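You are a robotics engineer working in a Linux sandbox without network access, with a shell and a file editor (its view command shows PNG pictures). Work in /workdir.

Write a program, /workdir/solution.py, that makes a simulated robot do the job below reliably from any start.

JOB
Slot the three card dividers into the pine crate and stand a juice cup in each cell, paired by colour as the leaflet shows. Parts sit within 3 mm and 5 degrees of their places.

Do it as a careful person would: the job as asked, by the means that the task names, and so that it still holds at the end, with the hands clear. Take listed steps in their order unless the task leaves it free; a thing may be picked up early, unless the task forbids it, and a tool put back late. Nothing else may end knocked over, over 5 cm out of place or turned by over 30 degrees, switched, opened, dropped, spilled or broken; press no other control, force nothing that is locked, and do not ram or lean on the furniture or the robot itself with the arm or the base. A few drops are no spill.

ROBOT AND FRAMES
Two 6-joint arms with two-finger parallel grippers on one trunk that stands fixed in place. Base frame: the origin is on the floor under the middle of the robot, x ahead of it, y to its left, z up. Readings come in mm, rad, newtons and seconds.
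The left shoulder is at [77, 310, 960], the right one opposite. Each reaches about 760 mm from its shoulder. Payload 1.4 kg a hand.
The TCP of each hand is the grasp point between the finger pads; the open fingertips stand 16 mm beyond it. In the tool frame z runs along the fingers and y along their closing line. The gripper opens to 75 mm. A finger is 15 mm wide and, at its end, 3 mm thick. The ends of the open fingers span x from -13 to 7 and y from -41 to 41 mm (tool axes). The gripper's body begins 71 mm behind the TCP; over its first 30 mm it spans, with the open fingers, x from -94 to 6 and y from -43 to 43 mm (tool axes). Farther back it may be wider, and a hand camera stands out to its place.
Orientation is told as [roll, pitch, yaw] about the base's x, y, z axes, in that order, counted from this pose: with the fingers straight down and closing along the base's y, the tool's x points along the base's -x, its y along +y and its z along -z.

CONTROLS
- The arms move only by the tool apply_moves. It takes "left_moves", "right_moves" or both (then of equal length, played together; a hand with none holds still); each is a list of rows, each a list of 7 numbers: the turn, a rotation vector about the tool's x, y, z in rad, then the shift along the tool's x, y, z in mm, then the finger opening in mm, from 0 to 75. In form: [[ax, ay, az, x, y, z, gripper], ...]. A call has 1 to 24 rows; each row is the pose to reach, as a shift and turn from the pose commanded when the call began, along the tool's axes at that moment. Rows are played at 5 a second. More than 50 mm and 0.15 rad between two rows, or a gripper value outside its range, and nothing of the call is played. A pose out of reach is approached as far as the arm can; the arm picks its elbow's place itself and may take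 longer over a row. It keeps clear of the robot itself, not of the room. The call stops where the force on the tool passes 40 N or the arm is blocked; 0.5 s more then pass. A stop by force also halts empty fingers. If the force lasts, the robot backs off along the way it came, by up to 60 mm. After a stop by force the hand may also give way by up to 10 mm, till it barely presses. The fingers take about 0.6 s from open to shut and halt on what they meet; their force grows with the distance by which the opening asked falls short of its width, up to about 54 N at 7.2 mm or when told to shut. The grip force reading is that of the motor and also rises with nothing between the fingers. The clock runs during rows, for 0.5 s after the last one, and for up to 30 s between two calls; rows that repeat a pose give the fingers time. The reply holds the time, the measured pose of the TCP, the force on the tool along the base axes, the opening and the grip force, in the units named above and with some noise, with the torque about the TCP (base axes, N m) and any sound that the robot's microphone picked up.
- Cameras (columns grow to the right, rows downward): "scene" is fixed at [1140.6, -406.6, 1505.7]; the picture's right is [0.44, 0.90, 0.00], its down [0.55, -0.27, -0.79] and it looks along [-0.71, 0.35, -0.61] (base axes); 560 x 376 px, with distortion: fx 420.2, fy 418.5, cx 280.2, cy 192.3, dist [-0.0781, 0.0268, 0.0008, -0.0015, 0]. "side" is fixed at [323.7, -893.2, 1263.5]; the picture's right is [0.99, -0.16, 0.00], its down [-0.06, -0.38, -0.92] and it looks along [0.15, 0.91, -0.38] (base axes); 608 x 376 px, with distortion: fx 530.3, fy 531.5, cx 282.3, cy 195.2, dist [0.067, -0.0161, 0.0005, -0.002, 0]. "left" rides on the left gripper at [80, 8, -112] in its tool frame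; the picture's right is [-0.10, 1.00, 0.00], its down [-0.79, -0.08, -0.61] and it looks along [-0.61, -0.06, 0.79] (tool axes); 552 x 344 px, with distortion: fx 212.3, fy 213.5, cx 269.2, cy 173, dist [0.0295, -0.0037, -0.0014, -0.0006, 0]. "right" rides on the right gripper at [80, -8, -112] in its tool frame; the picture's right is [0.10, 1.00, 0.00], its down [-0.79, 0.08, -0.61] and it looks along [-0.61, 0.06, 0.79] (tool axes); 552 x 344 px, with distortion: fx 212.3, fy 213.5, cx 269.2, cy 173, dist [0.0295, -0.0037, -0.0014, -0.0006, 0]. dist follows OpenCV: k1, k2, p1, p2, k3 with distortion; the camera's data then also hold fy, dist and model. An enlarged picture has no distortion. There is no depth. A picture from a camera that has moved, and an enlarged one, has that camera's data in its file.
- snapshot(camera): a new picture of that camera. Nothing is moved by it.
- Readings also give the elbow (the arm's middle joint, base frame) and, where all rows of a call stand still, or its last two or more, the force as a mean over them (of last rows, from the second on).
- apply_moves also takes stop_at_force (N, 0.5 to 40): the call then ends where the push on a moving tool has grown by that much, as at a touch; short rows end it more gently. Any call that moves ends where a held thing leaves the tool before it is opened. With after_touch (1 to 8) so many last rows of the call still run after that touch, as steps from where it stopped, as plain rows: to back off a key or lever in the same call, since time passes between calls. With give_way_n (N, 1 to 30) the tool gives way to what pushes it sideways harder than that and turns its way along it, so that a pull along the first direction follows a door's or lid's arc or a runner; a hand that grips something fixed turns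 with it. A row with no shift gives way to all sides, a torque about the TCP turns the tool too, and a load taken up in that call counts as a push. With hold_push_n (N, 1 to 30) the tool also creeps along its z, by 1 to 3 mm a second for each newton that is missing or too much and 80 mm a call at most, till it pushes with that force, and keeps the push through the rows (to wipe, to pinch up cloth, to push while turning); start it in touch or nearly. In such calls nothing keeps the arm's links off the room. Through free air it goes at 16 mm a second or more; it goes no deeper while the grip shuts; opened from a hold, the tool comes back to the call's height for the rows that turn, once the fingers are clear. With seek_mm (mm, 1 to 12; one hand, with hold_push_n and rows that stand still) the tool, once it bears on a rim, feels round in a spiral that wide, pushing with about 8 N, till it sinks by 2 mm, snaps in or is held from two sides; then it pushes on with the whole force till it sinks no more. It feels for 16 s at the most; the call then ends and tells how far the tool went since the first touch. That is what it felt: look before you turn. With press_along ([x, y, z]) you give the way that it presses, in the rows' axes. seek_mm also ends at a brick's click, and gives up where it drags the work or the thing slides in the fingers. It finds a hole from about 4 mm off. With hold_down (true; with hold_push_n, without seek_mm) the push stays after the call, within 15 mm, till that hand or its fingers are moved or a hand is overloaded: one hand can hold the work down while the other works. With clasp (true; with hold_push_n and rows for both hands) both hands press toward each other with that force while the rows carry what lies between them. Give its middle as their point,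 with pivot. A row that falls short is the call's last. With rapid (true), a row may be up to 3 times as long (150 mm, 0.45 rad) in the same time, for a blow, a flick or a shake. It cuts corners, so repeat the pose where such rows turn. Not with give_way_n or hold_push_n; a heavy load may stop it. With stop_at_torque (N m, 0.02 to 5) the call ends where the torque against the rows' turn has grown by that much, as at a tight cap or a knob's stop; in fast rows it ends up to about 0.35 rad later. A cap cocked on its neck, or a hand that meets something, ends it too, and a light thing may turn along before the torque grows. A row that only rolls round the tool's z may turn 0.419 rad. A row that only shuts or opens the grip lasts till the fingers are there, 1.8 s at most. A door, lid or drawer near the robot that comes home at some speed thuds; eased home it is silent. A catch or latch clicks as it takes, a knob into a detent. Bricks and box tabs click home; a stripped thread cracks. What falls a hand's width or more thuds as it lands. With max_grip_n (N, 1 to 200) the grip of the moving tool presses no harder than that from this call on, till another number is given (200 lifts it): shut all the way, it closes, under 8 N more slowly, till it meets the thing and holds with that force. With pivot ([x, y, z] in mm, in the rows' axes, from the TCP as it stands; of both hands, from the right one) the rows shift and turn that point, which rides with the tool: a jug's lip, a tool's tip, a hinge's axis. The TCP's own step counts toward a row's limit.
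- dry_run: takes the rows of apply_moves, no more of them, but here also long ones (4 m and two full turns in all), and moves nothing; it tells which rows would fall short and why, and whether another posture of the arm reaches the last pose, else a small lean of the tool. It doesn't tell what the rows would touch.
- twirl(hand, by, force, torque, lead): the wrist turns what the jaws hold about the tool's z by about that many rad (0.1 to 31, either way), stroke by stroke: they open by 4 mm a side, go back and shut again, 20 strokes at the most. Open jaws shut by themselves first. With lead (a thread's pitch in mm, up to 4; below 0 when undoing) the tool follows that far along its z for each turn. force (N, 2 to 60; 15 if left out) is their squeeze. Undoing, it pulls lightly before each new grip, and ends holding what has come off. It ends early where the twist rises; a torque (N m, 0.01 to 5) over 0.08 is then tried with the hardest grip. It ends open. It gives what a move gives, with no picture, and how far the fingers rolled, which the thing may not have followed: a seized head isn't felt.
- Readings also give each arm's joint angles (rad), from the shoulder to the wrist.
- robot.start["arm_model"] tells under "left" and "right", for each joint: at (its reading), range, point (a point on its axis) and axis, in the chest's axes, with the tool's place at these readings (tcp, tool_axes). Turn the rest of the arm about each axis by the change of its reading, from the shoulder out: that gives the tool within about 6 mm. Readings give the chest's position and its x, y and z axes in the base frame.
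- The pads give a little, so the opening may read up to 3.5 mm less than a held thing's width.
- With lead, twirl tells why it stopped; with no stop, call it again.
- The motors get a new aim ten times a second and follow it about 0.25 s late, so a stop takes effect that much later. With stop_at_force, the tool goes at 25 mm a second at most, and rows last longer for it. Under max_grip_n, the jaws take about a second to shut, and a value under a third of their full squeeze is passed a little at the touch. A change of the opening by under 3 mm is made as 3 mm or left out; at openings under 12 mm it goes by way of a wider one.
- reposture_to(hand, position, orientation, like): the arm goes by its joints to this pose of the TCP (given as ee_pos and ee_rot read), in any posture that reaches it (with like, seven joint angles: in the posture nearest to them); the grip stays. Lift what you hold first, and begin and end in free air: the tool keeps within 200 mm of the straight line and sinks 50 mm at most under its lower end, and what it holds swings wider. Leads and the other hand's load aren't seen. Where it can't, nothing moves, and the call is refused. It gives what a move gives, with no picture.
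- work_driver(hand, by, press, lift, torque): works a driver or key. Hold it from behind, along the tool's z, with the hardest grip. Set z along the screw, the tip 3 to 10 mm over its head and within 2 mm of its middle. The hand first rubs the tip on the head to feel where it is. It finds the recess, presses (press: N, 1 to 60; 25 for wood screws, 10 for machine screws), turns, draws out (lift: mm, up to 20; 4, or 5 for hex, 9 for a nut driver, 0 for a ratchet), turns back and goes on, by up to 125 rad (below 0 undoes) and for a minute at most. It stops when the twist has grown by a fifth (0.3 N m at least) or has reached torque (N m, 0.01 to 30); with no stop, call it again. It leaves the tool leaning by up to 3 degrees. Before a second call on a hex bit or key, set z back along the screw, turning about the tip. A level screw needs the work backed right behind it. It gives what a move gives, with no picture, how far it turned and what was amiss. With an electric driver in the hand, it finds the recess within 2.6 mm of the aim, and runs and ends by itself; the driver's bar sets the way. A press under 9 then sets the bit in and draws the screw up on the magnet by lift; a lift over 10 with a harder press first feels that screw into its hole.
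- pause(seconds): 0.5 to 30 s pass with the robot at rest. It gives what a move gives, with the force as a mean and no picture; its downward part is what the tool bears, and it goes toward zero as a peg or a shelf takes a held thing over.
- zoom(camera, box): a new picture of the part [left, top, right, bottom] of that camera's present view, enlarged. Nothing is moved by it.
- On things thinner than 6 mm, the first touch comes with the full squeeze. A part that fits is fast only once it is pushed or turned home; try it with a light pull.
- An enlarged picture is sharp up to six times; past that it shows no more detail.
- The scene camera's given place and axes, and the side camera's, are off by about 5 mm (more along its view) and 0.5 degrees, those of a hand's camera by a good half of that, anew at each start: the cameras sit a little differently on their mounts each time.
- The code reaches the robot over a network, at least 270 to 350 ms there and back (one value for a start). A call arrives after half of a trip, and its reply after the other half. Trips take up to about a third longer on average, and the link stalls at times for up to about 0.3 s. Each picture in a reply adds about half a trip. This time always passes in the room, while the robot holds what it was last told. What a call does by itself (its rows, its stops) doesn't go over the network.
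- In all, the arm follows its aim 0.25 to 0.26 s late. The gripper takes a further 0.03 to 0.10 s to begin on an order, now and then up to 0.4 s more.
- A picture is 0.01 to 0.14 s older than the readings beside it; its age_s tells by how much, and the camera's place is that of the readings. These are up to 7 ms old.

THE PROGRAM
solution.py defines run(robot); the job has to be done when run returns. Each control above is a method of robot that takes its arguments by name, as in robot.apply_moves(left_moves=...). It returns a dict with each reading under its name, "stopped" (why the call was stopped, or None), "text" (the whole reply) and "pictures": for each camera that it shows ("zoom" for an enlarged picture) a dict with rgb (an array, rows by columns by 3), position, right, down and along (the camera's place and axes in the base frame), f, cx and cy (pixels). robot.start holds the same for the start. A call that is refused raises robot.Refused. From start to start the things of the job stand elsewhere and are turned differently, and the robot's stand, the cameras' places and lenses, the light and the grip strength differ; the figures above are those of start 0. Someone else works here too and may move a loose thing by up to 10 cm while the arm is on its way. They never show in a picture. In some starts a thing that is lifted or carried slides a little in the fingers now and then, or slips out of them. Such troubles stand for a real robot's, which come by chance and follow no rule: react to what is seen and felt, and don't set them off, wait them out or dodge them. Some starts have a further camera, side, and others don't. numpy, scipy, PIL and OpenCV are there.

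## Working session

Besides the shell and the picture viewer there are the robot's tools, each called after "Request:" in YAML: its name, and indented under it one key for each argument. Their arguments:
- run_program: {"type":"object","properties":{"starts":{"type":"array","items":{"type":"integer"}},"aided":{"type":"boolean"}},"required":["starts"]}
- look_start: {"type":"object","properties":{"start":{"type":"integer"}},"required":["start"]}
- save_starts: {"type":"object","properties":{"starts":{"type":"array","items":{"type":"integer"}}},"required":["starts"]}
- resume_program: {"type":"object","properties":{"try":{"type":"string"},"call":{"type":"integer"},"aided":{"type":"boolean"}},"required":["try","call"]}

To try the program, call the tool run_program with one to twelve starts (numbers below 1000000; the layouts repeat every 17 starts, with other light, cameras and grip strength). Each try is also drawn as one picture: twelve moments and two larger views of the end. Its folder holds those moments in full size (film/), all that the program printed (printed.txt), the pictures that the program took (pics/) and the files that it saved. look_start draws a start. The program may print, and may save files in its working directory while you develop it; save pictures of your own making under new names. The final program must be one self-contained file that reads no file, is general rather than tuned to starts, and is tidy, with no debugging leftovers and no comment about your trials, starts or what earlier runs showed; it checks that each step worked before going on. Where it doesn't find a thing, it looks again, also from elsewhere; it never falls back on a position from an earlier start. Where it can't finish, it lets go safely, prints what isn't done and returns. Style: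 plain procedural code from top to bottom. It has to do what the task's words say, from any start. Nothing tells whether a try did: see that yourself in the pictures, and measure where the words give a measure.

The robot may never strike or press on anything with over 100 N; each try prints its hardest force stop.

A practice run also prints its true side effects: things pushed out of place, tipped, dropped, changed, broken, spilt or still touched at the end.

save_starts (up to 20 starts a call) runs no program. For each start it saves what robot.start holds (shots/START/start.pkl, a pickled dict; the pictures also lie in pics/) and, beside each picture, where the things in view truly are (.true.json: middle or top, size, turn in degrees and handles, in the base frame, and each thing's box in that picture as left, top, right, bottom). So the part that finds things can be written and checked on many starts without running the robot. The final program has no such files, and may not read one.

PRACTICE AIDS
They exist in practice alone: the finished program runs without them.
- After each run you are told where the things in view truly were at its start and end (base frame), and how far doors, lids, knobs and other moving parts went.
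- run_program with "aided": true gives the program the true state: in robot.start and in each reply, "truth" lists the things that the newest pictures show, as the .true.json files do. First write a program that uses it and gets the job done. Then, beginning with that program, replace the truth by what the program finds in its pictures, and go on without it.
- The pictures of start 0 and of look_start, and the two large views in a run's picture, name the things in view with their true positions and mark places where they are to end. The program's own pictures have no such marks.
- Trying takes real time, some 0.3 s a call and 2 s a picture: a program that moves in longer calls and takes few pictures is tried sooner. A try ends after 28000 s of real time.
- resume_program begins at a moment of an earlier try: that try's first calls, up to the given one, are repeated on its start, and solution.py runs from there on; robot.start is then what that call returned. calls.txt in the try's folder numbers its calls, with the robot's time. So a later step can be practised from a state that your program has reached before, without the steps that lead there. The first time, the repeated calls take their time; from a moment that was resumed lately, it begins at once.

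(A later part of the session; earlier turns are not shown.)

```bash
cd /workdir && cat dev/p1_geom.py dev/p2_vis.py dev/p3_arm.py
```

```text
import cv2
import numpy as np
from scipy.ndimage import gaussian_filter1d
from scipy.spatial import ConvexHull
from scipy.spatial.transform import Rotation

RANDOM = np.random.default_rng(1)
UP = np.array([0.0, 0.0, 1.0])
TABLE_Z = 740.0


# ---------------------------------------------------------------- poses (4 x 4, mm)

def turn(vector):
    return Rotation.from_rotvec(np.asarray(vector, float)).as_matrix()


def turn_of(matrix):
    return Rotation.from_matrix(matrix[:3, :3]).as_rotvec()


def pose(position=(0, 0, 0), rotation=np.eye(3)):
    result = np.eye(4)
    result[:3, :3] = rotation
    result[:3, 3] = position
    return result


def shift(x=0.0, y=0.0, z=0.0):
    return pose((x, y, z))


def spin(degrees):
    return pose(rotation=turn(UP * np.radians(degrees)))


def roll(degrees):
    return pose(rotation=turn((np.radians(degrees), 0, 0)))


def on_table(x, y, yaw):
    return shift(x, y, TABLE_Z) @ spin(yaw)


def inverse(frame):
    return pose(-frame[:3, :3].T @ frame[:3, 3], frame[:3, :3].T)


def carry(frame, points):
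    return np.asarray(points, float) @ frame[:3, :3].T + frame[:3, 3]


def yaw_of(frame):
    return np.degrees(np.arctan2(frame[1, 0], frame[0, 0]))


def lean_of(frame):
    return np.degrees(np.arccos(np.clip(frame[2, 2], -1, 1)))


def wrapped(degrees):
    return (degrees + 180) % 360 - 180


def levelled(frame):
    return on_table(frame[0, 3], frame[1, 3], yaw_of(frame))


def nudged(frame, twist):
    return frame @ pose(twist[3:], turn(twist[:3]))


def twist_between(first, second):
    step = inverse(first) @ second
    return np.r_[turn_of(step), step[:3, 3]]


def about(pivot, covariance):
    """The covariance of a body's twist, given that of a frame (the pivot) fixed in the body."""
    adjoint = np.zeros((6, 6))
    adjoint[:3, :3] = adjoint[3:, 3:] = pivot[:3, :3]
    adjoint[3:, :3] = np.cross(pivot[:3, 3], pivot[:3, :3].T).T
    return adjoint @ covariance @ adjoint.T


def doubt(degrees, millimetres, pivot=np.eye(4)):
    return about(pivot, np.diag(np.r_[np.radians(np.ones(3) * degrees), np.ones(3) * millimetres] ** 2))


def tool_pose(position, yaw=0.0, tilt=0.0):
    """Fingers down, heading along yaw (away from the camera), their tips swung ahead by tilt."""
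    return pose(position) @ spin(yaw) @ pose(rotation=turn((0, np.radians(180 - tilt), 0)))


def uprighting(axis):
    """The least turn that brings this axis upright."""
    hinge = np.cross(axis, UP)
    return turn(hinge * np.arctan2(np.linalg.norm(hinge), axis[2]) / max(np.linalg.norm(hinge), 1e-9))


# ---------------------------------------------------------------- shapes of the things

def solid(points):
    return np.unique(np.round(ConvexHull(np.asarray(points, float)).equations, 5), axis=0)


def corners(xs, ys, zs):
    return np.array([(x, y, z) for x in xs for y in ys for z in zs], float)


def ring(points):
    points = np.asarray(points, float)
    return list(zip(points, np.roll(points, -1, axis=0)))


def rectangle(x, y, z):
    return ring([(x, y, z), (-x, y, z), (-x, -y, z), (x, -y, z)])


def circle(radius, z, count=32):
    angles = np.arange(count) * 2 * np.pi / count
    return np.stack([radius * np.cos(angles), radius * np.sin(angles), np.full(count, z)], 1)


def dotted(lines, spacing=8.0):
    dots = [np.linspace(a, b, int(np.linalg.norm(b - a) / spacing) + 1, endpoint=False) for a, b in lines]
    return np.concatenate([np.zeros((0, 3)), *dots])


def shape(lines, solids, **more):
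    """Edges that show in pictures, dots along them, and convex solids that hide what is behind."""
    lines = np.array(lines, float).reshape(-1, 2, 3)
    return dict(lines=lines, dots=dotted(lines), solids=list(solids), **more)


def screen(body):
    """The body as a mere hindrance to the view."""
    return shape([], body["solids"])


def joined(*placed):
    """One rigid shape made of (shape, pose) pairs."""
    lines = [carry(frame, part["lines"]) for part, frame in placed]
    solids = [planes @ inverse(frame) for part, frame in placed for planes in part["solids"]]
    return shape(np.concatenate(lines), solids)


CRATE_X, CRATE_Y, CRATE_TOP, WALL, FLOOR = 109.0, 74.5, 52.0, 7.0, 6.0
PITCH = 69.0
LABEL_X, LABEL_FOOT = 60.0, 13.0
BOARD_X, BOARD_Y, BOARD_TOP = 105.0, 85.0, 6.0
HOLDER_X, HOLDER_TOP, HOLDER_WIDTH = 50.5, 22.0, 16.0
CARD_HEIGHT, LONG_HALF, SHORT_HALF = 62.0, 101.0, 66.5
CUP_RADIUS, CUP_HEIGHT, CUP_MOUTH = 25.6, 88.0, 23.05
CUP_PROFILE = np.array([(23.65, 3.1), (24.25, 15.0), (25.0, 30.0), (26.0, 50.0), (25.85, 70.0), (CUP_RADIUS, CUP_HEIGHT)])


def crate_shape():
    """Origin under the crate's middle, x along it, the label on the -y side."""
    inner_x, inner_y = CRATE_X - WALL, CRATE_Y - WALL
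    lines = rectangle(CRATE_X, CRATE_Y, CRATE_TOP) + rectangle(inner_x, inner_y, CRATE_TOP)
    lines += rectangle(inner_x, inner_y, FLOOR) + rectangle(CRATE_X, CRATE_Y, 0)
    lines.append(((-LABEL_X, -CRATE_Y, LABEL_FOOT), (LABEL_X, -CRATE_Y, LABEL_FOOT)))
    solids = [solid(corners((-CRATE_X, CRATE_X), (-CRATE_Y, CRATE_Y), (0, FLOOR)))]
    for s in (-1, 1):
        solids.append(solid(corners((s * inner_x, s * CRATE_X), (-CRATE_Y, CRATE_Y), (0, CRATE_TOP))))
        solids.append(solid(corners((-CRATE_X, CRATE_X), (s * inner_y, s * CRATE_Y), (0, CRATE_TOP))))
        fold = (s * LABEL_X, -CRATE_Y, CRATE_TOP)
        lines += [(fold, (s * LABEL_X, -inner_y, CRATE_TOP)), (fold, (s * LABEL_X, -CRATE_Y, LABEL_FOOT))]
        for y in (-CRATE_Y, CRATE_Y):
            lines.append(((s * CRATE_X, y, 0), (s * CRATE_X, y, CRATE_TOP)))
    ribs = []
    for s in (-1, 1):
        side = [(2.0 * s, FLOOR), (2.0 * s, 45.3), (4.45 * s, 50.5), (7.2 * s, 50.5), (7.2 * s, FLOOR)]
        face, back = ([(u, depth, z) for u, z in side] for depth in (5.0, 0.0))
        ribs.append((shape(ring(face) + [(face[2], back[2]), (face[3], back[3]), (back[2], back[3])],
                           [solid(face + back)]), np.eye(4)))
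    groove = joined(*ribs)
    places = [shift(s * inner_x) @ spin(90 * s) for s in (-1, 1)]
    places += [shift(s * PITCH / 2, t * inner_y) @ spin(90 + 90 * t) for s in (-1, 1) for t in (-1, 1)]
    return joined((shape(lines, solids), np.eye(4)), *[(groove, place) for place in places])


def card_shape(half, slots, slots_up):
    """Origin in the middle of the foot edge, x along the card."""
    bevel, gap, mouth, throat, depth = 2.5, 2.1, 4.6, 4.5, 31.0
    edge = [(-half, bevel), (-half + bevel, 0)]
    for x in slots:
        edge += [(x - mouth, 0), (x - gap, throat), (x - gap, depth),
                 (x + gap, depth), (x + gap, throat), (x + mouth, 0)]
    edge += [(half - bevel, 0), (half, bevel), (half, CARD_HEIGHT - bevel), (half - bevel, CARD_HEIGHT),
             (-half + bevel, CARD_HEIGHT), (-half, CARD_HEIGHT - bevel)]
    if slots_up:
        edge = [(x, CARD_HEIGHT - z) for x, z in edge]
    front, back = ([(x, y, z) for x, z in edge] for y in (-1.5, 1.5))
    limits = [-half] + [x + s * gap for x in slots for s in (-1, 1)] + [half]
    spine = (0, CARD_HEIGHT - depth) if slots_up else (depth, CARD_HEIGHT)
    solids = [solid([p for p in front + back if low <= p[0] <= high])
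              for low, high in zip(limits[::2], limits[1::2])]
    solids.append(solid(corners((-half + bevel, half - bevel), (-1.5, 1.5), spine)))
    return shape(ring(front) + ring(back) + list(zip(front, back)), solids, half=half)


def cup_shape():
    """Origin in the middle of the foot. The edges that show depend on the eye: see lines_seen."""
    lines = ring(circle(CUP_RADIUS, CUP_HEIGHT)) + ring(circle(CUP_PROFILE[0, 0], 0))
    return shape(lines, [solid(np.concatenate([circle(r, z, 16) for r, z in CUP_PROFILE[[0, 3, 5]]]))], round=True)


def board_shape():
    """The dividers' board with its holders. Origin under its middle, x along the cards."""
    lines = rectangle(BOARD_X, BOARD_Y, BOARD_TOP)
    parts = [(shape(lines, [solid(corners((-BOARD_X, BOARD_X), (-BOARD_Y, BOARD_Y), (0, BOARD_TOP)))]), np.eye(4))]
    holder = shape(rectangle(8, 3, HOLDER_TOP), [solid(corners((-8, 8), (-3, 3), (BOARD_TOP, HOLDER_TOP)))])
    places = [shift(x, y + s) for x in (-HOLDER_X, HOLDER_X) for y in (-60, 0, 60) for s in (-5, 5)]
    return joined(*parts, *[(holder, place) for place in places])


def gripper_hulls(opening):
    """Generous hulls of the two fingers and the gripper's body, in the tool frame."""
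    hulls = [corners((-97, 6), (-46, 46), (-130, -65))]
    for s in (-1, 1):
        inner = s * max(opening / 2 - 2, 0.3)
        hulls.append(np.r_[corners((-14, 8), (inner, inner + 7 * s), (17,)),
                           corners((-75, 6), (inner, inner + 29 * s), (-64,))])
    return hulls


def hand_solids(opening):
    """The whole hand, with its wrist, its camera and the camera's bracket."""
    wrist = corners((-85, 5), (-42, 42), (-260, -130))
    camera = np.r_[corners((62, 104), (-30, 30), (-140, -94)), corners((0,), (-22, 22), (-135, -95))]
    return [solid(hull) for hull in gripper_hulls(opening) + [wrist, camera]]


CRATE = crate_shape()
LONG_CARD = card_shape(LONG_HALF, (-PITCH / 2, PITCH / 2), True)
SHORT_CARD = card_shape(SHORT_HALF, (0.0,), False)
CUP = cup_shape()
BOARD = board_shape()


# ---------------------------------------------------------------- pictures

def make_view(picture):
    """An undistorted picture with its camera; 'free' marks the pixels that show the room."""
    focal = np.array([picture["f"], picture.get("fy", picture["f"])], float)
    centre = np.array([picture["cx"], picture["cy"]], float) - 0.5
    rgb = np.ascontiguousarray(picture["rgb"])
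    free = np.ones(rgb.shape[:2], np.uint8)
    if picture.get("dist") is not None:
        lens = np.array([[focal[0], 0, centre[0]], [0, focal[1], centre[1]], [0, 0, 1]])
        grid = cv2.initUndistortRectifyMap(lens, np.array(picture["dist"], float), None, lens,
                                           rgb.shape[1::-1], cv2.CV_32FC1)
        rgb = cv2.remap(rgb, *grid, cv2.INTER_CUBIC, borderMode=cv2.BORDER_REPLICATE)
        free = cv2.remap(free, *grid, cv2.INTER_NEAREST)
    free = cv2.erode(free, np.ones((7, 7), np.uint8), borderValue=0)
    axes = Rotation.from_matrix(np.array([picture["right"], picture["down"], picture["along"]]).T)
    return dict(rgb=rgb, focal=focal, centre=centre, pose=pose(picture["position"], axes.as_matrix()),
                log=cv2.GaussianBlur(np.log(rgb.astype(np.float32) + 20), (0, 0), 0.7),
                inside=free > 0, free=free > 0, own=[])


def pixels(view, in_camera):
    return in_camera[..., :2] / np.maximum(in_camera[..., 2:], 1.0) * view["focal"] + view["centre"]


def pixels_of(view, points):
    return pixels(view, carry(inverse(view["pose"]), points))


def look_up(image, spots, layer=None):
    column = np.clip(np.rint(spots[..., 0]), 0, image.shape[-1] - 1).astype(int)
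    row = np.clip(np.rint(spots[..., 1]), 0, image.shape[-2] - 1).astype(int)
    return image[row, column] if layer is None else image[layer, row, column]


def block_out(view, hulls):
    """Notes things that ride with the camera; the hulls are given in the view's frame."""
    covered = np.zeros(view["free"].shape, np.uint8)
    for hull in hulls:
        in_camera = carry(inverse(view["pose"]), hull)
        view["own"].append(solid(in_camera))
        spots = np.clip(pixels(view, in_camera), -20000, 20000).astype(np.int32)
        cv2.fillConvexPoly(covered, cv2.convexHull(spots), 1)
    view["free"] = view["free"] & (covered == 0)


def hidden(points, solids, slack=0.25, graze=0.018):
    """Which points (camera frame) lie behind one of the convex solids (camera frame),
    or are seen past it by less than the grazing angle."""
    planes = np.concatenate(solids)
    starts = np.cumsum([0] + [len(s) for s in solids[:-1]])
    berth = graze * np.linalg.norm(points, axis=1)
    rate = planes[:, :3] @ points.T + berth
    crossing = (berth - planes[:, 3:] - slack) / np.where(np.abs(rate) < 1e-9, 1e-9, rate)
    enters = np.maximum.reduceat(np.where(rate < 0, crossing, 0), starts)
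    leaves = np.minimum.reduceat(np.where(rate >= 0, crossing, 1), starts)
    return (enters < leaves).any(0)


def lines_seen(body, eye):
    """The body's edges. A cup shows its mouth, its far lip, its near foot and two flanks."""
    if not body.get("round"):
        return body["lines"]
    radius, height = CUP_PROFILE.T
    away = max(np.hypot(eye[0], eye[1]), 1.0)
    angle = np.arccos(np.clip((radius + np.gradient(radius, height) * (eye[2] - height)) / away, -1, 1))
    curves = [circle(CUP_MOUTH, CUP_HEIGHT)[np.arange(33) % 32], circle(CUP_RADIUS, CUP_HEIGHT)[8:25],
              circle(radius[0], height[0])[np.arange(-7, 8)]]
    curves += [np.stack([radius * np.cos(angle), s * radius * np.sin(angle), height], 1) for s in (-1, 1)]
    lines = np.concatenate([np.stack([curve[:-1], curve[1:]], 1) for curve in curves])
    return carry(spin(np.degrees(np.arctan2(eye[1], eye[0]))), lines)


def outline(view, body, frame, others=(), spacing=10.0):
    """Points along the body's edges that the view shows, with each one's stretch of edge."""
    to_camera = inverse(view["pose"]) @ frame
    lines = lines_seen(body, inverse(to_camera)[:3, 3])
    ends = pixels(view, carry(to_camera, lines))
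    counts = np.clip(np.linalg.norm(ends[:, 1] - ends[:, 0], axis=1) / spacing + 0.7, 0, 80).astype(int)
    line = np.repeat(np.arange(len(lines)), counts)
    index = np.arange(len(line)) - np.repeat(np.cumsum(counts) - counts, counts)
    stretch = (lines[line, 1] - lines[line, 0]) / counts[line, None]
    points = lines[line, 0] + stretch * (index[:, None] + 0.5)
    in_camera = carry(to_camera, points)
    keep = (in_camera[:, 2] > 20) & look_up(view["inside"], pixels(view, in_camera))
    solids = list(view["own"])
    for other, place in [(body, frame), *others]:
        from_camera = inverse(place) @ view["pose"]
        solids += [planes @ from_camera for planes in other["solids"]]
    keep[keep] = ~hidden(in_camera[keep], solids)
    return points[keep], stretch[keep]


def edge_geometry(view, frame, points, stretch):
    """Pixel, stretch in pixels, normal, and the normal motion per unit of the body's twist."""
    to_camera = inverse(view["pose"]) @ frame
    in_camera = carry(to_camera, points)
    spots = pixels(view, in_camera)
    along = pixels(view, carry(to_camera, points + stretch / 2)) \
        - pixels(view, carry(to_camera, points - stretch / 2))
    normal = along[:, ::-1] * (1, -1) / np.maximum(np.linalg.norm(along, axis=1, keepdims=True), 1e-6)
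    scaled = normal * view["focal"] / in_camera[:, 2:]
    slope = np.c_[scaled, -(scaled * in_camera[:, :2]).sum(1) / in_camera[:, 2]] @ to_camera[:3, :3]
    return spots, along, normal, np.c_[np.cross(points, slope), slope]


def crispness(fine, broad):
    """How far a colour gradient stands out from its smooth surroundings, from 0 to 1."""
    size = np.sqrt((fine * fine).sum(-1)) + 1e-6
    excess = np.maximum(size - 0.8 * np.maximum((broad * fine).sum(-1), 0) / size, 0)
< truncated lines 353-378 >
....inv(spread)
    finest = min(view["focal"][0] for view in views)
    for reach in reaches:
        found = []
        for view in views:
            points, stretch = outline(view, body, frame, others)
            if len(points):
                spots, along, normal, slopes = edge_geometry(view, frame, points, stretch)
                scale = reach * (view["focal"][0] / finest) ** 0.7
                offset, strength = nearest_edges(view, spots, along, normal, scale)
                found.append(np.c_[slopes, offset, strength, np.full(len(points), scale)])
        if not found:
            return dict(pose=expected, spread=spread, match=0.0, count=0)
        found = np.concatenate(found)
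        slopes, (offset, strength, scale) = found[:, :6], found[:, 6:].T
        pull = stiffness @ twist_between(frame, expected)
        twist = np.zeros(6)
        for _ in range(5):
            weight = strength ** 2 / (1 + ((offset - slopes @ twist) / (0.45 * scale)) ** 2) ** 2
            twist = np.linalg.solve(slopes.T * weight @ slopes + stiffness, slopes.T * weight @ offset + pull)
        frame = nudged(frame, twist)
    match = np.mean(strength * np.exp(-0.5 * ((offset - slopes @ twist) / 0.8) ** 2))
    return dict(pose=frame, spread=np.linalg.inv(slopes.T * weight @ slopes + stiffness),
                match=match, count=len(found))


DIRECTIONS = 12


def edge_maps(view, blur):
    """For each edge direction, how near a crisp edge lies to each pixel, less what is usual there."""
    if "edges" not in view:
        across_x = cv2.Sobel(view["log"], cv2.CV_32F, 1, 0, ksize=1) / 2
        across_y = cv2.Sobel(view["log"], cv2.CV_32F, 0, 1, ksize=1) / 2
        x, y = np.meshgrid(np.arange(-5, 6), np.arange(-5, 6))
        view["edges"] = {0: []}
        for angle in np.arange(DIRECTIONS) * np.pi / DIRECTIONS:
            c, s = float(np.cos(angle)), float(np.sin(angle))
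            kernel = np.exp(-0.5 * ((c * x + s * y) / 0.5) ** 2 - 0.5 * ((c * y - s * x) / 2.8) ** 2)
            fine = cv2.filter2D(c * across_x + s * across_y, -1, (kernel / kernel.sum()).astype(np.float32))
            view["edges"][0].append(crispness(fine, cv2.GaussianBlur(fine, (0, 0), 2.5))[0] * view["free"])
    if blur not in view["edges"]:
        free = view["free"].astype(np.float32)
        share = cv2.blur(free, (31, 31)) + 1e-3
        layers = [cv2.GaussianBlur(layer, (0, 0), blur) for layer in view["edges"][0]]
        view["edges"][blur] = np.array([(layer - cv2.blur(layer, (31, 31)) / share) * free for layer in layers]) \
            * max(1.0, blur) ** 0.7
    return view["edges"][blur]


def spots_under(view, frame, twists, points):
    """Pixels of the body's points for each of many twists of its pose."""
    to_camera = inverse(view["pose"]) @ frame
    turns = (to_camera[:3, :3] @ turn(twists[:, :3])).astype(np.float32)
    places = carry(to_camera, twists[:, 3:]).astype(np.float32)
    return pixels(view, points.astype(np.float32) @ turns.transpose(0, 2, 1) + places[:, None])


def locate(views, body, expected, spread, others=(), patches=()):
    """Searches round the expected pose, from broad to fine, and refines the best candidates.
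    Patches are (points, map, weight): parts of the body that should lie where a map of the first view is high."""
    samples, slopes = [], np.zeros((0, 6))
    for view in views:
        points, stretch = outline(view, body, expected, others, 8.0)
        chosen = RANDOM.permutation(len(points))[:260 // len(views)]
        if len(chosen):
            _, _, normal, slope = edge_geometry(view, expected, points[chosen], stretch[chosen])
            layer = np.rint(np.arctan2(normal[:, 1], normal[:, 0]) / np.pi * DIRECTIONS).astype(int) % DIRECTIONS
            samples.append((view, points[chosen], layer))
            slopes = np.r_[slopes, slope]
    if len(slopes) < 12:
        return dict(pose=expected, spread=spread, match=0.0, count=0, colour=0.0)
    stiffness, motion = np.linalg.inv(spread), slopes.T @ slopes / len(slopes)

    def colour(twists):
        total = np.zeros(len(twists))
        for patch, values, weight in patches:
            total += weight * look_up(values, spots_under(views[0], expected, twists, patch)).mean(1)
        return total

    def colour_and_prior(twists):
        return colour(twists) - 0.003 * ((twists @ stiffness) * twists).sum(1)

    def merit(twists, blur):
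        edges = sum(look_up(edge_maps(view, blur), spots_under(view, expected, twists, points), layer).sum(1)
                    for view, points, layer in samples)
        return edges / len(slopes) + colour_and_prior(twists)

    def scatter(covariance, count):
        return RANDOM.standard_normal((count, 6)) @ np.linalg.cholesky(covariance).T

    wide = np.sqrt(np.trace(motion @ spread)) > 6
    twists = np.r_[np.zeros((1, 6)), scatter(spread * 1.4, 8000 if wide else 1500)]
    values = merit(twists, 3.0 if wide else 1.6)
    stages = ((160, 3.0, 3.0), (120, 2.2, 1.6), (80, 1.5, 1.6)) if wide else ()
    for keep, step, blur in stages + ((50, 1.2, 1.6), (40, 0.9, 0.8), (24, 0.6, 0.8)):
        twists = twists[np.argsort(-values)[:keep]]
        for _ in range(2):
            steps = scatter(np.linalg.inv(motion * 4 / step ** 2 + stiffness * 4), keep * 20).reshape(keep, 20, 6)
            steps[:, 0] = 0
            brood = twists[:, None] + steps
            values = merit(brood.reshape(-1, 6), blur).reshape(keep, 20)
            twists, values = brood[np.arange(keep), values.argmax(1)], values.max(1)
    distinct = []
    for twist in twists[np.argsort(-values)]:
        if len(distinct) < 4 and all((twist - t) @ motion @ (twist - t) > 1.5 ** 2 for t in distinct):
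            distinct.append(twist)
    results = [refine(views, body, nudged(expected, twist), expected, spread, others, (2.5, 1.8, 1.3, 1.0))
               for twist in distinct]
    twists = np.array([twist_between(expected, fit["pose"]) for fit in results])
    best = int(np.argmax(colour_and_prior(twists) + [fit["match"] for fit in results]))
    return dict(results[best], colour=colour(twists)[best])


# ---------------------------------------------------------------- arms

FINGERS_DOWN = np.diag([-1.0, 1.0, -1.0])
CLEAR_Z = 885.0
LIGHT_PUSH = 5.0


def reading(reply, name):
    rotation = Rotation.from_euler("xyz", reply[name + "_ee_rot"]).as_matrix()
    return pose(reply[name + "_ee_pos"], rotation @ FINGERS_DOWN)


def make_arm(robot, name):
    """read: the pose that the motors tell. slant and lift: what the pictures add to it.
    load: what is held, with its pose in the tool frame as 'grip'. had: where the load last was."""
    read = reading(robot.start, name)
    camera = make_view(robot.start["pictures"].get(name) or robot.snapshot(camera=name)["pictures"][name])
    side = 1 if name == "left" else -1
    return dict(robot=robot, name=name, side=side, base=np.array([60.0, 300.0 * side, 960.0]), read=read,
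                slant=np.eye(3), lift=0.0, jaws=75.0, opening=robot.start[name + "_opening"], force=np.zeros(3),
                load=None, had=None, camera=camera, mount=inverse(read) @ camera["pose"])


def bearing_of(arm, frame):
    away = frame[:3, 3] - arm["base"]
    return np.degrees(np.arctan2(away[1], away[0]))


def slant_at(arm, frame):
    outward = spin(bearing_of(arm, frame))[:3, :3]
    return outward @ arm["slant"] @ outward.T


def tool_of(arm):
    read = arm["read"]
    return pose(read[:3, 3] + UP * arm["lift"], slant_at(arm, read) @ read[:3, :3])


def as_read(arm, tool):
    return pose(tool[:3, 3] - UP * arm["lift"], slant_at(arm, tool).T @ tool[:3, :3])


def level_by(arm, view, frame, height):
    """Corrects the arm's readings and the view by a thing known to stand level at this height.
    Gives the thing's corrected pose."""
    before, read = tool_of(arm), arm["read"]
    raw = read @ inverse(before) @ frame
    upright, outward = uprighting(raw[:3, 2]), spin(bearing_of(arm, read))[:3, :3]
    arm["slant"] = outward.T @ upright @ outward
    arm["lift"] = height - read[2, 3] - (upright @ (raw[:3, 3] - read[:3, 3]))[2]
    change = tool_of(arm) @ inverse(before)
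    view["pose"] = change @ view["pose"]
    return change @ frame


def reach_left(arm, tool):
    """How far, in about mm, this pose lies within the arm's reach and its joints' ranges."""
    tool = as_read(arm, tool)
    wrist = carry(tool, (-44.0, 0.0, -166.3)) - arm["base"]
    outward = np.r_[wrist[:2], 0] / np.hypot(*wrist[:2])
    sideways = np.array([-outward[1], outward[0], 0.0])
    swing = tool[:3, 2] @ sideways
    link = (tool[:3, 2] - swing * sideways) / np.sqrt(max(1 - swing ** 2, 1e-6))
    joint = wrist - 74.0 * link
    out, up = joint @ outward - 20.0, joint[2]
    span = np.hypot(out, up)
    forearm = np.arctan2(out, up) + np.arccos(np.clip((span ** 2 + 252.2 ** 2 - 264.0 ** 2) / (504.4 * span), -1, 1))
    pitch = np.arctan2(link @ outward, link[2]) % (2 * np.pi) - forearm - 0.24
    twist = np.arccos(np.clip(-tool[:3, 0] @ np.cross(link, sideways), -1, 1))
    return min(504.0 - span, out - 110.0, 300 * (1.46 - abs(pitch)), 300 * (1.94 - twist), 300 * (0.9 - abs(swing)))


def within_reach(arm, tool):
    """The pose, drawn toward the shoulder as far as the arm needs."""
    inward = spin(bearing_of(arm, tool))[:3, 0] * -6.0
    for _ in range(25):
        nearer = pose(inward) @ tool
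        if reach_left(arm, tool) >= 0 or reach_left(arm, nearer) < reach_left(arm, tool) + 1:
            break
        tool = nearer
    return tool


def holds(arm):
    load = arm["load"]
    return load is not None and not load["gone"] and load["least"] < arm["opening"] < load["most"]


def play(arm, aims, rest, **options):
    """Runs through these poses, counted from where the arm now rests. Tells whether nothing stopped it."""
    name, start, aims = arm["name"], arm["read"], list(aims) + [aims[-1]] * rest
    for first in range(0, len(aims), 24):
        part = aims[first:first + 24]
        rows = [[*map(float, twist_between(start, aim)), float(arm["jaws"])] for aim in part]
        reply = arm["robot"].apply_moves(**{name + "_moves": rows}, **options)
        arm["read"], arm["opening"] = reading(reply, name), reply[name + "_opening"]
        arm["force"], start = np.array(reply[name + "_wrist_force"]), part[-1]
        slipped = arm["load"] is not None and "left the tool" in (reply["stopped"] or "")
        if slipped or holds(arm):
            arm["had"], arm["load"]["gone"] = tool_of(arm) @ arm["load"]["grip"], slipped
        if reply["stopped"]:
            return False
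    return True


def eased(start, end, stride):
    """A straight line with a slow beginning and a slow end."""
    twist = twist_between(start, end)
    count = int(np.ceil(1.5 * max(np.linalg.norm(twist[3:]) / stride, np.linalg.norm(twist[:3]) / 0.12, 0.1)))
    shares = (np.arange(count) + 1) / count
    return [nudged(start, twist * share * share * (3 - 2 * share)) for share in shares]


def move(arm, *goals, stride=36.0, rest=2):
    """Takes the tool through these poses along straight lines."""
    aims = [arm["read"]]
    for goal in goals:
        aims += eased(aims[-1], as_read(arm, goal), stride)
    return play(arm, aims[1:], rest)


def home_in(arm, goal, tolerance=1.0):
    """Small steps through free air, till the tool rests at the goal in spite of the joints' friction."""
    for _ in range(9):
        miss = twist_between(tool_of(arm), goal)
        size = np.linalg.norm(miss * (100, 100, 100, 1, 1, 1))
        if size < tolerance:
            break
        if not move(arm, nudged(tool_of(arm), miss * (1.0 if size > 5 else 0.6)), stride=12.0, rest=1):
            return False
    return True


def sink(arm, goal, stride=5.0, up=UP):
    """Straight down to the goal in steps, steering back to the line. Where something bars the way,
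    it takes the push off again and fails."""
    lag, pushes = 0.0, []
    for _ in range(int(np.ceil(max((tool_of(arm) - goal)[:3, 3] @ up - 1, 0) / stride))):
        start = tool_of(arm)
        height = (start - goal)[:3, 3] @ up
        drop = min(stride, height)
        steered = nudged(start, 0.6 * twist_between(start, pose(up * height) @ goal))
        if not move(arm, pose(up * -drop) @ steered, stride=6.0, rest=1):
            return False
        lag = 0.8 * lag + (tool_of(arm) - start)[:3, 3] @ up + drop
        pushes.append(arm["force"] @ up)
        if lag > 7 or pushes[-1] > np.median(pushes[:3]) + 10:
            move(arm, pose(up * max(lag, 3.0)) @ tool_of(arm), stride=6.0)
            return False
    return True


def touch_down(arm, rows):
    """Lets the fingertips go on along their length, for the time of so many rows, till they rest lightly."""
    return play(arm, [arm["read"]], rows - 1, hold_push_n=LIGHT_PUSH)


def heading_of(tool):
    return wrapped(np.degrees(np.arctan2(tool[1, 1], tool[0, 1])) - 90)


def go(arm, goal, clear=CLEAR_Z):
    """Up to the clear height, over to the goal and down. The wrist turns the way that it can."""
    start = tool_of(arm)
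    up, over = (within_reach(arm, shift(z=max(clear - end[2, 3], 0)) @ end) for end in (start, goal))
    stops = [up] if start[2, 3] < clear - 8 else []
    swing = heading_of(over) - heading_of(up)
    if abs(swing) > 120:
        middle = pose((up[:3, 3] + over[:3, 3]) / 2) @ spin(swing / 2) @ pose(rotation=up[:3, :3])
        stops.append(within_reach(arm, middle))
    return move(arm, *stops, over) and move(arm, goal, stride=24.0)


def set_jaws(arm, opening, **options):
    arm["jaws"] = opening
    return play(arm, [arm["read"]], 2, **options)


def own_hulls(arm):
    return [carry(tool_of(arm), hull) for hull in gripper_hulls(arm["opening"])]


def zoom_box(arm, points, margin):
    """The part of the hand camera's picture that shows these points, with a margin in pixels."""
    camera = dict(arm["camera"], pose=tool_of(arm) @ arm["mount"], own=[])
    block_out(camera, own_hulls(arm))
    size = np.array(camera["rgb"].shape[1::-1], float)
    spots = pixels_of(camera, points)
    spots = spots[look_up(camera["free"], spots)]
    if len(spots) < 3:
        return None
    low, high = spots.min(0) - margin, spots.max(0) + margin
    half = size * np.clip(np.max((high - low) / size), 0.2, 0.8) / 2
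    middle = np.clip((low + high) / 2, half, size - half)
    return [int(v) for v in np.r_[middle - half, middle + half]]


def take_view(arm, points=None, margin=8.0):
    """A picture from the hand, enlarged round the points if there are any."""
    robot, name = arm["robot"], arm["name"]
    box = None if points is None else zoom_box(arm, points, margin)
    if box is None:
        view = make_view(robot.snapshot(camera=name)["pictures"][name])
    else:
        view = make_view(robot.zoom(camera=name, box=box)["pictures"]["zoom"])
    arm["read"] = view["pose"] @ inverse(arm["mount"])
    view["pose"] = tool_of(arm) @ arm["mount"]
    block_out(view, own_hulls(arm))
    return view
```

```bash
cd /workdir && cat dev/p4_find.py dev/p5_look.py dev/p6_work.py
```

```text
# ---------------------------------------------------------------- finding things anywhere on the table

COLOURS = ("teal", "yellow", "orange")
GOOD_MATCH, FAIR_MATCH = 0.52, 0.40


def ramp(values, low, high):
    return np.clip((values - low) / (high - low), 0, 1)


def colour_maps(view):
    """How well each pixel fits each colour, with the light's cast taken from the table's wood."""
    if "colours" not in view:
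        smooth = cv2.GaussianBlur(view["rgb"].astype(np.float32) / 255, (0, 0), 0.7)
        hue, saturation, value = cv2.split(cv2.cvtColor(smooth, cv2.COLOR_RGB2HSV))
        wood = view["free"] & (hue > 22) & (hue < 52) & (saturation > 0.25) & (saturation < 0.68) & (value > 0.4)
        wood[wood.shape[0] * 2 // 3:] = False
        light = 0.8
        if wood.mean() > 0.03:
            typical = np.median(smooth[wood], axis=0)
            cast = (np.array([1.0, 0.79, 0.48]) * typical[0] / typical) ** (1.0, 0.8, 0.4)
            smooth, light = smooth * cast.astype(np.float32), typical[0]
            hue, saturation, value = cv2.split(cv2.cvtColor(smooth, cv2.COLOR_RGB2HSV))
        hue = wrapped(hue - 60) + 60
        vivid = ramp(saturation, 0.5, 0.68) * ramp(value, 0.06, 0.12)
        maps = dict(red=ramp(hue, -25, -15) * ramp(hue, 26, 16) * ramp(saturation, 0.4, 0.55),
                    orange=ramp(hue, 6, 11) * ramp(hue, 29, 24) * vivid,
                    yellow=ramp(hue, 39, 43) * ramp(hue, 68, 60) * vivid,
                    teal=ramp(hue, 85, 120) * ramp(hue, 215, 200) * ramp(saturation, 0.15, 0.35),
                    grey=ramp(saturation, 0.55, 0.38),
                    dark=ramp(saturation, 0.66, 0.5) * ramp(value / light, 0.8, 0.62))
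        view["colours"] = {name: (values * view["free"]).astype(np.float32) for name, values in maps.items()}
        view["colours"]["bright"] = (ramp(value / light, 0.55, 0.75) * view["free"]).astype(np.float32)
    return view["colours"]


def crate_patches(view):
    red = colour_maps(view)["red"]
    across = np.linspace(-54, 54, 9)
    label = np.r_[corners(across, (-CRATE_Y,), (19, 46)), corners(across, (-CRATE_Y + 3.5,), (CRATE_TOP,))]
    beside = np.r_[corners((-85, -70, 70, 85), (-CRATE_Y,), (30, 48)), corners(across, (-50,), (CRATE_TOP,)),
                   corners(across, (-CRATE_Y - 10,), (0,))]
    return [(label, red, 0.3), (beside, red, -0.3)]


def rack_patches(view):
    maps = colour_maps(view)
    inside = np.r_[corners(np.linspace(-97, 97, 9), (-78, -68), (BOARD_TOP,)),
                   corners((-97, -82, 82, 97), np.linspace(-50, 20, 5), (BOARD_TOP,))]
    outside = np.r_[corners(np.linspace(-97, 97, 7), (-101,), (0,)),
                    corners((-118, 118), np.linspace(-80, 30, 5), (0,))]
    return [(inside, maps["dark"], 0.3), (outside, maps["dark"], -0.2), (outside, maps["bright"], 0.1)]


def cup_patches(view, colour=None, bearing=0.0):
    """For a cup that the camera sees at this bearing, counted from the cup's x axis."""
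    maps = colour_maps(view)
    paint = maps[colour] if colour else np.max([maps[name] for name in COLOURS], axis=0)
    near = [point for z in (70, 77, 84) for point in circle(CUP_RADIUS, z, 18) if point[0] < -5]
    mouth = np.r_[circle(17, CUP_HEIGHT, 10), circle(8, CUP_HEIGHT, 5)]
    return [(carry(spin(bearing), near), paint, 0.2), (circle(CUP_RADIUS - 1.3, CUP_HEIGHT, 20), paint, 0.1),
            (mouth, maps["grey"], 0.15), (mouth, paint, -0.15)]


def patches_of(view, thing, frame):
    if "colour" not in thing:
        return thing["patches"](view) if "patches" in thing else ()
    eye = carry(inverse(frame), view["pose"][:3, 3])
    return cup_patches(view, thing["colour"], np.degrees(np.arctan2(-eye[1], -eye[0])))


def scan(view, patches, places, height, count, apart):
    """The places (x, y, yaw) at which the patches fit the picture best."""
    twists = np.zeros((len(places), 6))
    twists[:, 2], twists[:, 3:5] = np.radians(places[:, 2]), places[:, :2]
    merit = np.zeros(len(places))
    for first in range(0, len(places), 20000):
        part = slice(first, first + 20000)
        for points, values, weight in patches:
            spots = spots_under(view, shift(z=height), twists[part], points)
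            merit[part] += weight * look_up(values, spots).mean(1)
    best = []
    while len(best) < count and merit.max() > 0.1:
        x, y, yaw = places[merit.argmax()]
        best.append(shift(x, y, height) @ spin(yaw))
        merit[np.hypot(places[:, 0] - x, places[:, 1] - y) < apart] = 0
    return best


def table_grid(step, yaws):
    return corners(np.arange(170, 800, step), np.arange(-700, 760, step), yaws)


def sighting_doubt(view, frame, point, yaw):
    """The doubt in a pose when only the direction to one point of the thing is well known."""
    ray = np.asarray(point) - carry(inverse(frame), view["pose"][:3, 3])
    away = np.linalg.norm(ray)
    along_ray = pose(point, uprighting(ray / away).T)
    return doubt((3, 3, yaw), 0.1, pose(point)) + doubt(0.1, (4, 4, 0.05 * away), along_ray)


def stands_level(view, frame, height):
    """Whether a fitted pose can be that of a thing on the table, given how far the readings may be off."""
    away = np.linalg.norm(frame[:3, 3] - view["pose"][:3, 3])
    return lean_of(frame) < 11 and abs(frame[2, 3] - height) < 18 + 0.11 * away


def spot_flat_thing(view, thing, body):
    """The best fit of the crate or the dividers' board anywhere in the picture, or None."""
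    patches = thing["patches"](view)
    fits = [locate([view], body, frame, sighting_doubt(view, frame, thing["mark"], 6), (), patches)
            for frame in scan(view, patches, table_grid(8.0, np.arange(-162, -17, 8)), TABLE_Z, 3, 60)]
    fits = [fit for fit in fits if stands_level(view, fit["pose"], TABLE_Z) and fit["count"] > 25]
    return max(fits, key=lambda fit: fit["match"] + fit["colour"], default=None)


def spot_cups(view):
    """The upright cups in the picture."""
    places, height = table_grid(4.0, (0,)), TABLE_Z + BOARD_TOP
    places[:, 2] = np.degrees(np.arctan2(places[:, 1] - view["pose"][1, 3], places[:, 0] - view["pose"][0, 3]))
    cups = []
    for frame in scan(view, cup_patches(view), places, height, 12, 42):
        near = pixels_of(view, carry(frame, cup_patches(view)[0][0]))
        colour = max(COLOURS, key=lambda name: look_up(colour_maps(view)[name], near).mean())
        fit = locate([view], CUP, frame, sighting_doubt(view, frame, (0, 0, CUP_HEIGHT), 0.1),
                     [(CUP, cup["pose"]) for cup in cups], cup_patches(view, colour))
        rim = carry(fit["pose"], (0, 0, CUP_HEIGHT))
        if fit["match"] > FAIR_MATCH and fit["colour"] > 0.2 and stands_level(view, fit["pose"], height) \
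                and all(np.linalg.norm(cup["pose"][:2, 3] - rim[:2]) > 40 for cup in cups):
            cups.append(dict(name=colour + " cup", colour=colour, body=CUP, pose=shift(rim[0], rim[1], height),
                             merit=fit["match"] + 3 * fit["colour"], seen={}))
    return sorted(cups, key=lambda cup: -cup["merit"])


# ---------------------------------------------------------------- keeping track of the things

RACK_PLACES = [shift(0, y, BOARD_TOP) for y in (60.0, 0.0, -60.0)]
CARDS = [LONG_CARD, SHORT_CARD, SHORT_CARD]


def apart(first, second):
    return np.linalg.norm(first[:2, 3] - second[:2, 3])


def covers(thing, frame):
    return (np.abs(carry(inverse(thing["pose"]), frame[:3, 3])[:2]) < thing["half"]).all()


def rack_shape(cards):
    return joined((BOARD, np.eye(4)), *[(card["body"], card["slot"]) for card in cards if card["slot"] is not None])


def make_job(robot):
    """'seen' holds, for each arm, where it last saw a thing and how the arm then stood.
    A divider either stands in a slot of the board, or has fallen near a known pose."""
    cards = [dict(body=body, slot=slot, fallen=None, wanted=5.0, missed=False)
             for body, slot in zip(CARDS, RACK_PLACES)]
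    crate = dict(name="crate", body=CRATE, pose=None, patches=crate_patches, mark=(0, -CRATE_Y, 40),
                 half=(CRATE_X, CRATE_Y), handle=WALL, levels=(0, FLOOR, 25, CRATE_TOP, FLOOR + CARD_HEIGHT), seen={})
    rack = dict(name="dividers' board", body=rack_shape(cards), pose=None, patches=rack_patches,
                mark=(0, -40, BOARD_TOP), half=(BOARD_X, BOARD_Y), handle=HOLDER_WIDTH,
                levels=(0, BOARD_TOP, BOARD_TOP, HOLDER_TOP), seen={})
    return dict(left=make_arm(robot, "left"), right=make_arm(robot, "right"), crate=crate, rack=rack, cards=cards,
                cups=[], cups_at=None, cards_in=[], cups_in={}, recoils=[np.zeros(2)])


def expectation(arm, thing):
    """Where this arm should see the thing, and what share of the full doubt goes with that."""
    frame, then = thing["seen"].get(arm["name"], (None, None))
    if frame is None or apart(frame, thing["pose"]) > 45:
        return thing["pose"], 1.0
    moved = twist_between(then, arm["read"])
    return frame, min(1.0, 0.15 + np.linalg.norm(moved[3:]) / 200 + np.linalg.norm(moved[:3]))


def posture_doubt(arm, frame, share):
    pivot = pose(carry(inverse(frame), tool_of(arm)[:3, 3]))
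    return (doubt(3, 7, pivot) + doubt((0.1, 0.1, 3), (6, 6, 0.1))) * share ** 2


def best_fit(views, body, expected, spreads, others=(), patches=()):
    """Tries ever wider doubts till the fit is good."""
    best = None
    for spread in spreads:
        fit = locate(views, body, expected, spread, others, patches)
        if best is None or fit["match"] > best["match"] + 0.04:
            best = fit
        if best["match"] > GOOD_MATCH:
            break
    return best


def sight(arm, thing, riders=(), zoom_on=None):
    """Looks at a thing and updates its pose. Unless it is marked as loose, it stands level on the table.
    Riders are shapes near it, with poses in its frame, that hinder the view.
    Gives the view, or None if the thing isn't there."""
    frame, share = expectation(arm, thing)
    body = dict(joined((thing["body"], np.eye(4)), *[(screen(rider), place) for rider, place in riders]),
                round="colour" in thing)
    dots = thing["body"]["dots"] if zoom_on is None else zoom_on
    view = take_view(arm, carry(frame, dots), 8 + 20 * share)
    spreads = [posture_doubt(arm, frame, s) for s in ((share, 1.2) if share < 0.8 else (1.0, 1.6))]
    fit = best_fit([view], body, frame, spreads, (), patches_of(view, thing, frame))
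    if fit["match"] < GOOD_MATCH and "mark" in thing:
        anywhere = spot_flat_thing(view, thing, body)
        if anywhere and anywhere["match"] > fit["match"] + 0.06:
            fit = anywhere
    if fit["match"] < FAIR_MATCH or fit["count"] < 25 \
            or not ("loose" in thing or stands_level(view, fit["pose"], frame[2, 3])):
        return None
    thing["pose"] = fit["pose"] if "loose" in thing else level_by(arm, view, fit["pose"], frame[2, 3])
    thing["seen"][arm["name"]] = (thing["pose"], arm["read"])
    return view


def lookouts(arm):
    """High poses from which a hand's camera overlooks the table."""
    side = arm["side"]
    first = (265, 290, 1050, 0, 16) if side > 0 else (265, -230, 1050, 0, 22)
    more = [(300, 260 * side, 1030, -30 * side, 18), (290, 370 * side, 1030, 15 * side, 15),
            (370, 330 * side, 1000, -15 * side, 20), (300, 200 * side, 1020, -45 * side, 5)]
    return [tool_pose((x, y, z), heading, tilt) for x, y, z, heading, tilt in [first] + more]


def look_out(arm, index=0):
    arm["jaws"] = 75.0
    goal = lookouts(arm)[index]
    if np.linalg.norm(twist_between(tool_of(arm), goal) * (200, 200, 200, 1, 1, 1)) > 30:
        go(arm, goal, 960.0)


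def find(thing, arms):
    """Searches the table for the crate or the dividers' board, from one lookout after another."""
    for index in range(5):
        for arm in arms:
            look_out(arm, index)
            fit = spot_flat_thing(take_view(arm), thing, thing["body"])
            if fit:
                thing["pose"] = levelled(fit["pose"])
                thing["seen"] = {arm["name"]: (thing["pose"], np.eye(4))}
                if sight(arm, thing):
                    return
    raise RuntimeError("the %s was not found" % thing["name"])


def cups_wanted(job, colour):
    return 2 - sum(cell[0] == colour for cell in job["cups_in"])


def note_cups(job, found):
    """Adds newly seen cups outside the crate; they replace older sightings."""
    found = [cup for cup in found if not covers(job["crate"], cup["pose"])]
    older = [cup for cup in job["cups"] if all(apart(cup["pose"], new["pose"]) > 45 for new in found)]
    job["cups"] = [cup for colour in COLOURS
                   for cup in [c for c in found + older if c["colour"] == colour][:cups_wanted(job, colour)]]


def find_cups(job, index=0):
    """Looks for the cups in a whole picture, and then in an enlarged one."""
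    arm = job["right"]
    look_out(arm, index)
    note_cups(job, spot_cups(take_view(arm)))
    if job["cups"]:
        job["cups_at"] = np.median([cup["pose"][:3, 3] for cup in job["cups"]], axis=0)
    if job["cups_at"] is not None:
        around = corners(np.linspace(-150, 190, 9), np.linspace(-170, 170, 9), (0, CUP_HEIGHT))
        note_cups(job, spot_cups(take_view(arm, job["cups_at"] + around)))


# ---------------------------------------------------------------- taking hold, and sliding things nearer

PINCH_OPENING, PINCH_FORCE = 32.0, 20.0
WORK_SPOT = (340.0, 0.0, -90.0)


def dots_around(job, skip):
    things = [job["crate"], job["rack"], *job["cups"]]
    dots = [carry(thing["pose"], thing["body"]["dots"]) for thing in things if thing is not skip]
    dots += [carry(job["crate"]["pose"] @ place, CUP["dots"]) for place in job["cups_in"].values()]
    return np.concatenate(dots)


def room_round(tool, opening, dots):
    """How far, at least, the hand stays from these dots."""
    dots = carry(inverse(tool), dots)
    return min((dots @ planes[:, :3].T + planes[:, 3]).max(1).min() for planes in hand_solids(opening))


def ease_of(arm, tools, opening, dots):
    """A mark for a way to take hold: 15 where reach and room are ample, below 0 where one is lacking."""
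    reach = min(reach_left(arm, tool) for tool in tools)
    if reach < -40:
        return reach
    return min(15.0, reach / 2, *[room_round(tool, opening, dots) for tool in tools])


def floor_room(job, thing, route):
    """How far the thing's footprint stays from the other things' while it slides along the route."""
    dots = [carry(cup["pose"], circle(62, 0, 16)) for cup in job["cups"]]
    dots += [carry(other["pose"], dotted(rectangle(*other["half"], 0)))
             for other in (job["crate"], job["rack"]) if other is not thing]
    dots, stops = np.concatenate(dots), [thing["pose"]]
    for stop in route:
        stops += eased(stops[-1], stop, 30.0)
    return [(np.abs(carry(inverse(stop), dots)[:, :2]) - thing["half"]).max(1).min() for stop in stops]


def close_in(arm, thing, grip, opening, riders=(), above=34.0):
    """Brings the open fingers down the thing's z axis to the grip, a tool pose in the thing's frame,
    looking again at each stage. Fails if the thing is no longer where it was."""
    arm["jaws"] = opening
    planned, over_grip = thing["pose"], shift(z=above) @ grip
    go(arm, within_reach(arm, planned @ shift(z=41) @ over_grip))
    if not sight(arm, thing, riders) or apart(planned, thing["pose"]) > 50:
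        return False
    for _ in range(3):
        planned = thing["pose"]
        if not home_in(arm, planned @ over_grip, 2.5) or not sight(arm, thing, riders):
            return False
        if apart(planned, thing["pose"]) > 25:
            return False
        if apart(planned, thing["pose"]) < 6:
            planned = thing["pose"]
            home_in(arm, planned @ over_grip, 2.0)
            return sink(arm, planned @ grip, 7.0, planned[:3, 2]) and sight(arm, thing, riders) is not None \
                and apart(planned, thing["pose"]) < 6 and home_in(arm, thing["pose"] @ grip, 1.6)
    return False


def rise(arm, height, stride=14.0):
    start = tool_of(arm)
    straight = min(height, max(32.0, height - 40))
    return move(arm, shift(z=straight) @ start, within_reach(arm, shift(z=height) @ start), stride=stride)


def back_off(arm, opening, height=70.0):
    arm["load"] = None
    set_jaws(arm, opening)
    rise(arm, height)


def slide(arm, thing, grip, route):
    """Pinches the thing and draws it over the table through the route's poses."""
    opening, above = thing["handle"] + 24, 88 - grip[2, 3]
    if not close_in(arm, thing, grip, opening, (), above):
        back_off(arm, opening, above + 36)
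        return False
    set_jaws(arm, 0.0, max_grip_n=PINCH_FORCE + thing["handle"])
    if abs(arm["opening"] - thing["handle"]) < 4:
        grip = inverse(thing["pose"]) @ tool_of(arm)
        move(arm, *[shift(z=1.5) @ stop @ grip for stop in route], stride=14.0)
        thing["pose"], thing["seen"] = levelled(tool_of(arm) @ inverse(grip)), {}
    back_off(arm, opening, above + 36)
    return sight(arm, thing) is not None


def plan_crate_route(job):
    crate, (x, y, yaw) = job["crate"], WORK_SPOT
    options = []
    for back in (0, 15, 30):
        for aside in (0, 20, -20, 40):
            for first in (0, 60, 120):
                route = [shift(-first) @ crate["pose"], on_table(x - back, y + aside, yaw)][first == 0:]
                room = floor_room(job, crate, route)
                mark = min(min(room) - min(room[0], 20), 0) + min(room[-1] - 25, 0)
                options.append((mark - 0.05 * back - 0.15 * abs(aside) - 0.01 * first, route))
    return max(options, key=lambda option: option[0])[1]


def plan_crate_grip(job, route, arms):
    crate, height = job["crate"], CRATE_TOP - 2
    spots = [(x, WALL / 2 - CRATE_Y, heading) for x in (-72, 72) for heading in (0, 180)]
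    spots += [(side * (CRATE_X - WALL / 2), -37, 90) for side in (-1, 1)]
    dots, options = dots_around(job, crate), []
    for arm in arms:
        for x, y, heading in spots:
            for tilt in (15, 25, 35):
                grip = tool_pose((x, y, height), heading, tilt)
                tools = [stop @ grip for stop in (shift(z=75) @ crate["pose"], crate["pose"], *route)]
                options.append((ease_of(arm, tools, PINCH_OPENING, dots) - 0.1 * tilt, arm, grip))
    return max(options, key=lambda option: option[0])[1:]


def other_arm(job, arm):
    return job["right"] if arm is job["left"] else job["left"]


def bring_crate(job, arms):
    """Slides the crate, with one of these free hands, to where both hands reach all of it from above."""
    crate = job["crate"]
    for _ in range(6):
        route = plan_crate_route(job)
        if apart(crate["pose"], route[-1]) < 40 and crate["pose"][0, 3] > 290 \
                and abs(wrapped(yaw_of(crate["pose"]) - WORK_SPOT[2])) < 14:
            return
        arm, grip = plan_crate_grip(job, route, arms)
        for idle in arms:
            if idle is not arm:
                look_out(idle)
        if not slide(arm, crate, grip, route):
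            find(crate, sorted(arms, key=lambda other: other is not arm))
    raise RuntimeError("the crate could not be brought within reach")
```

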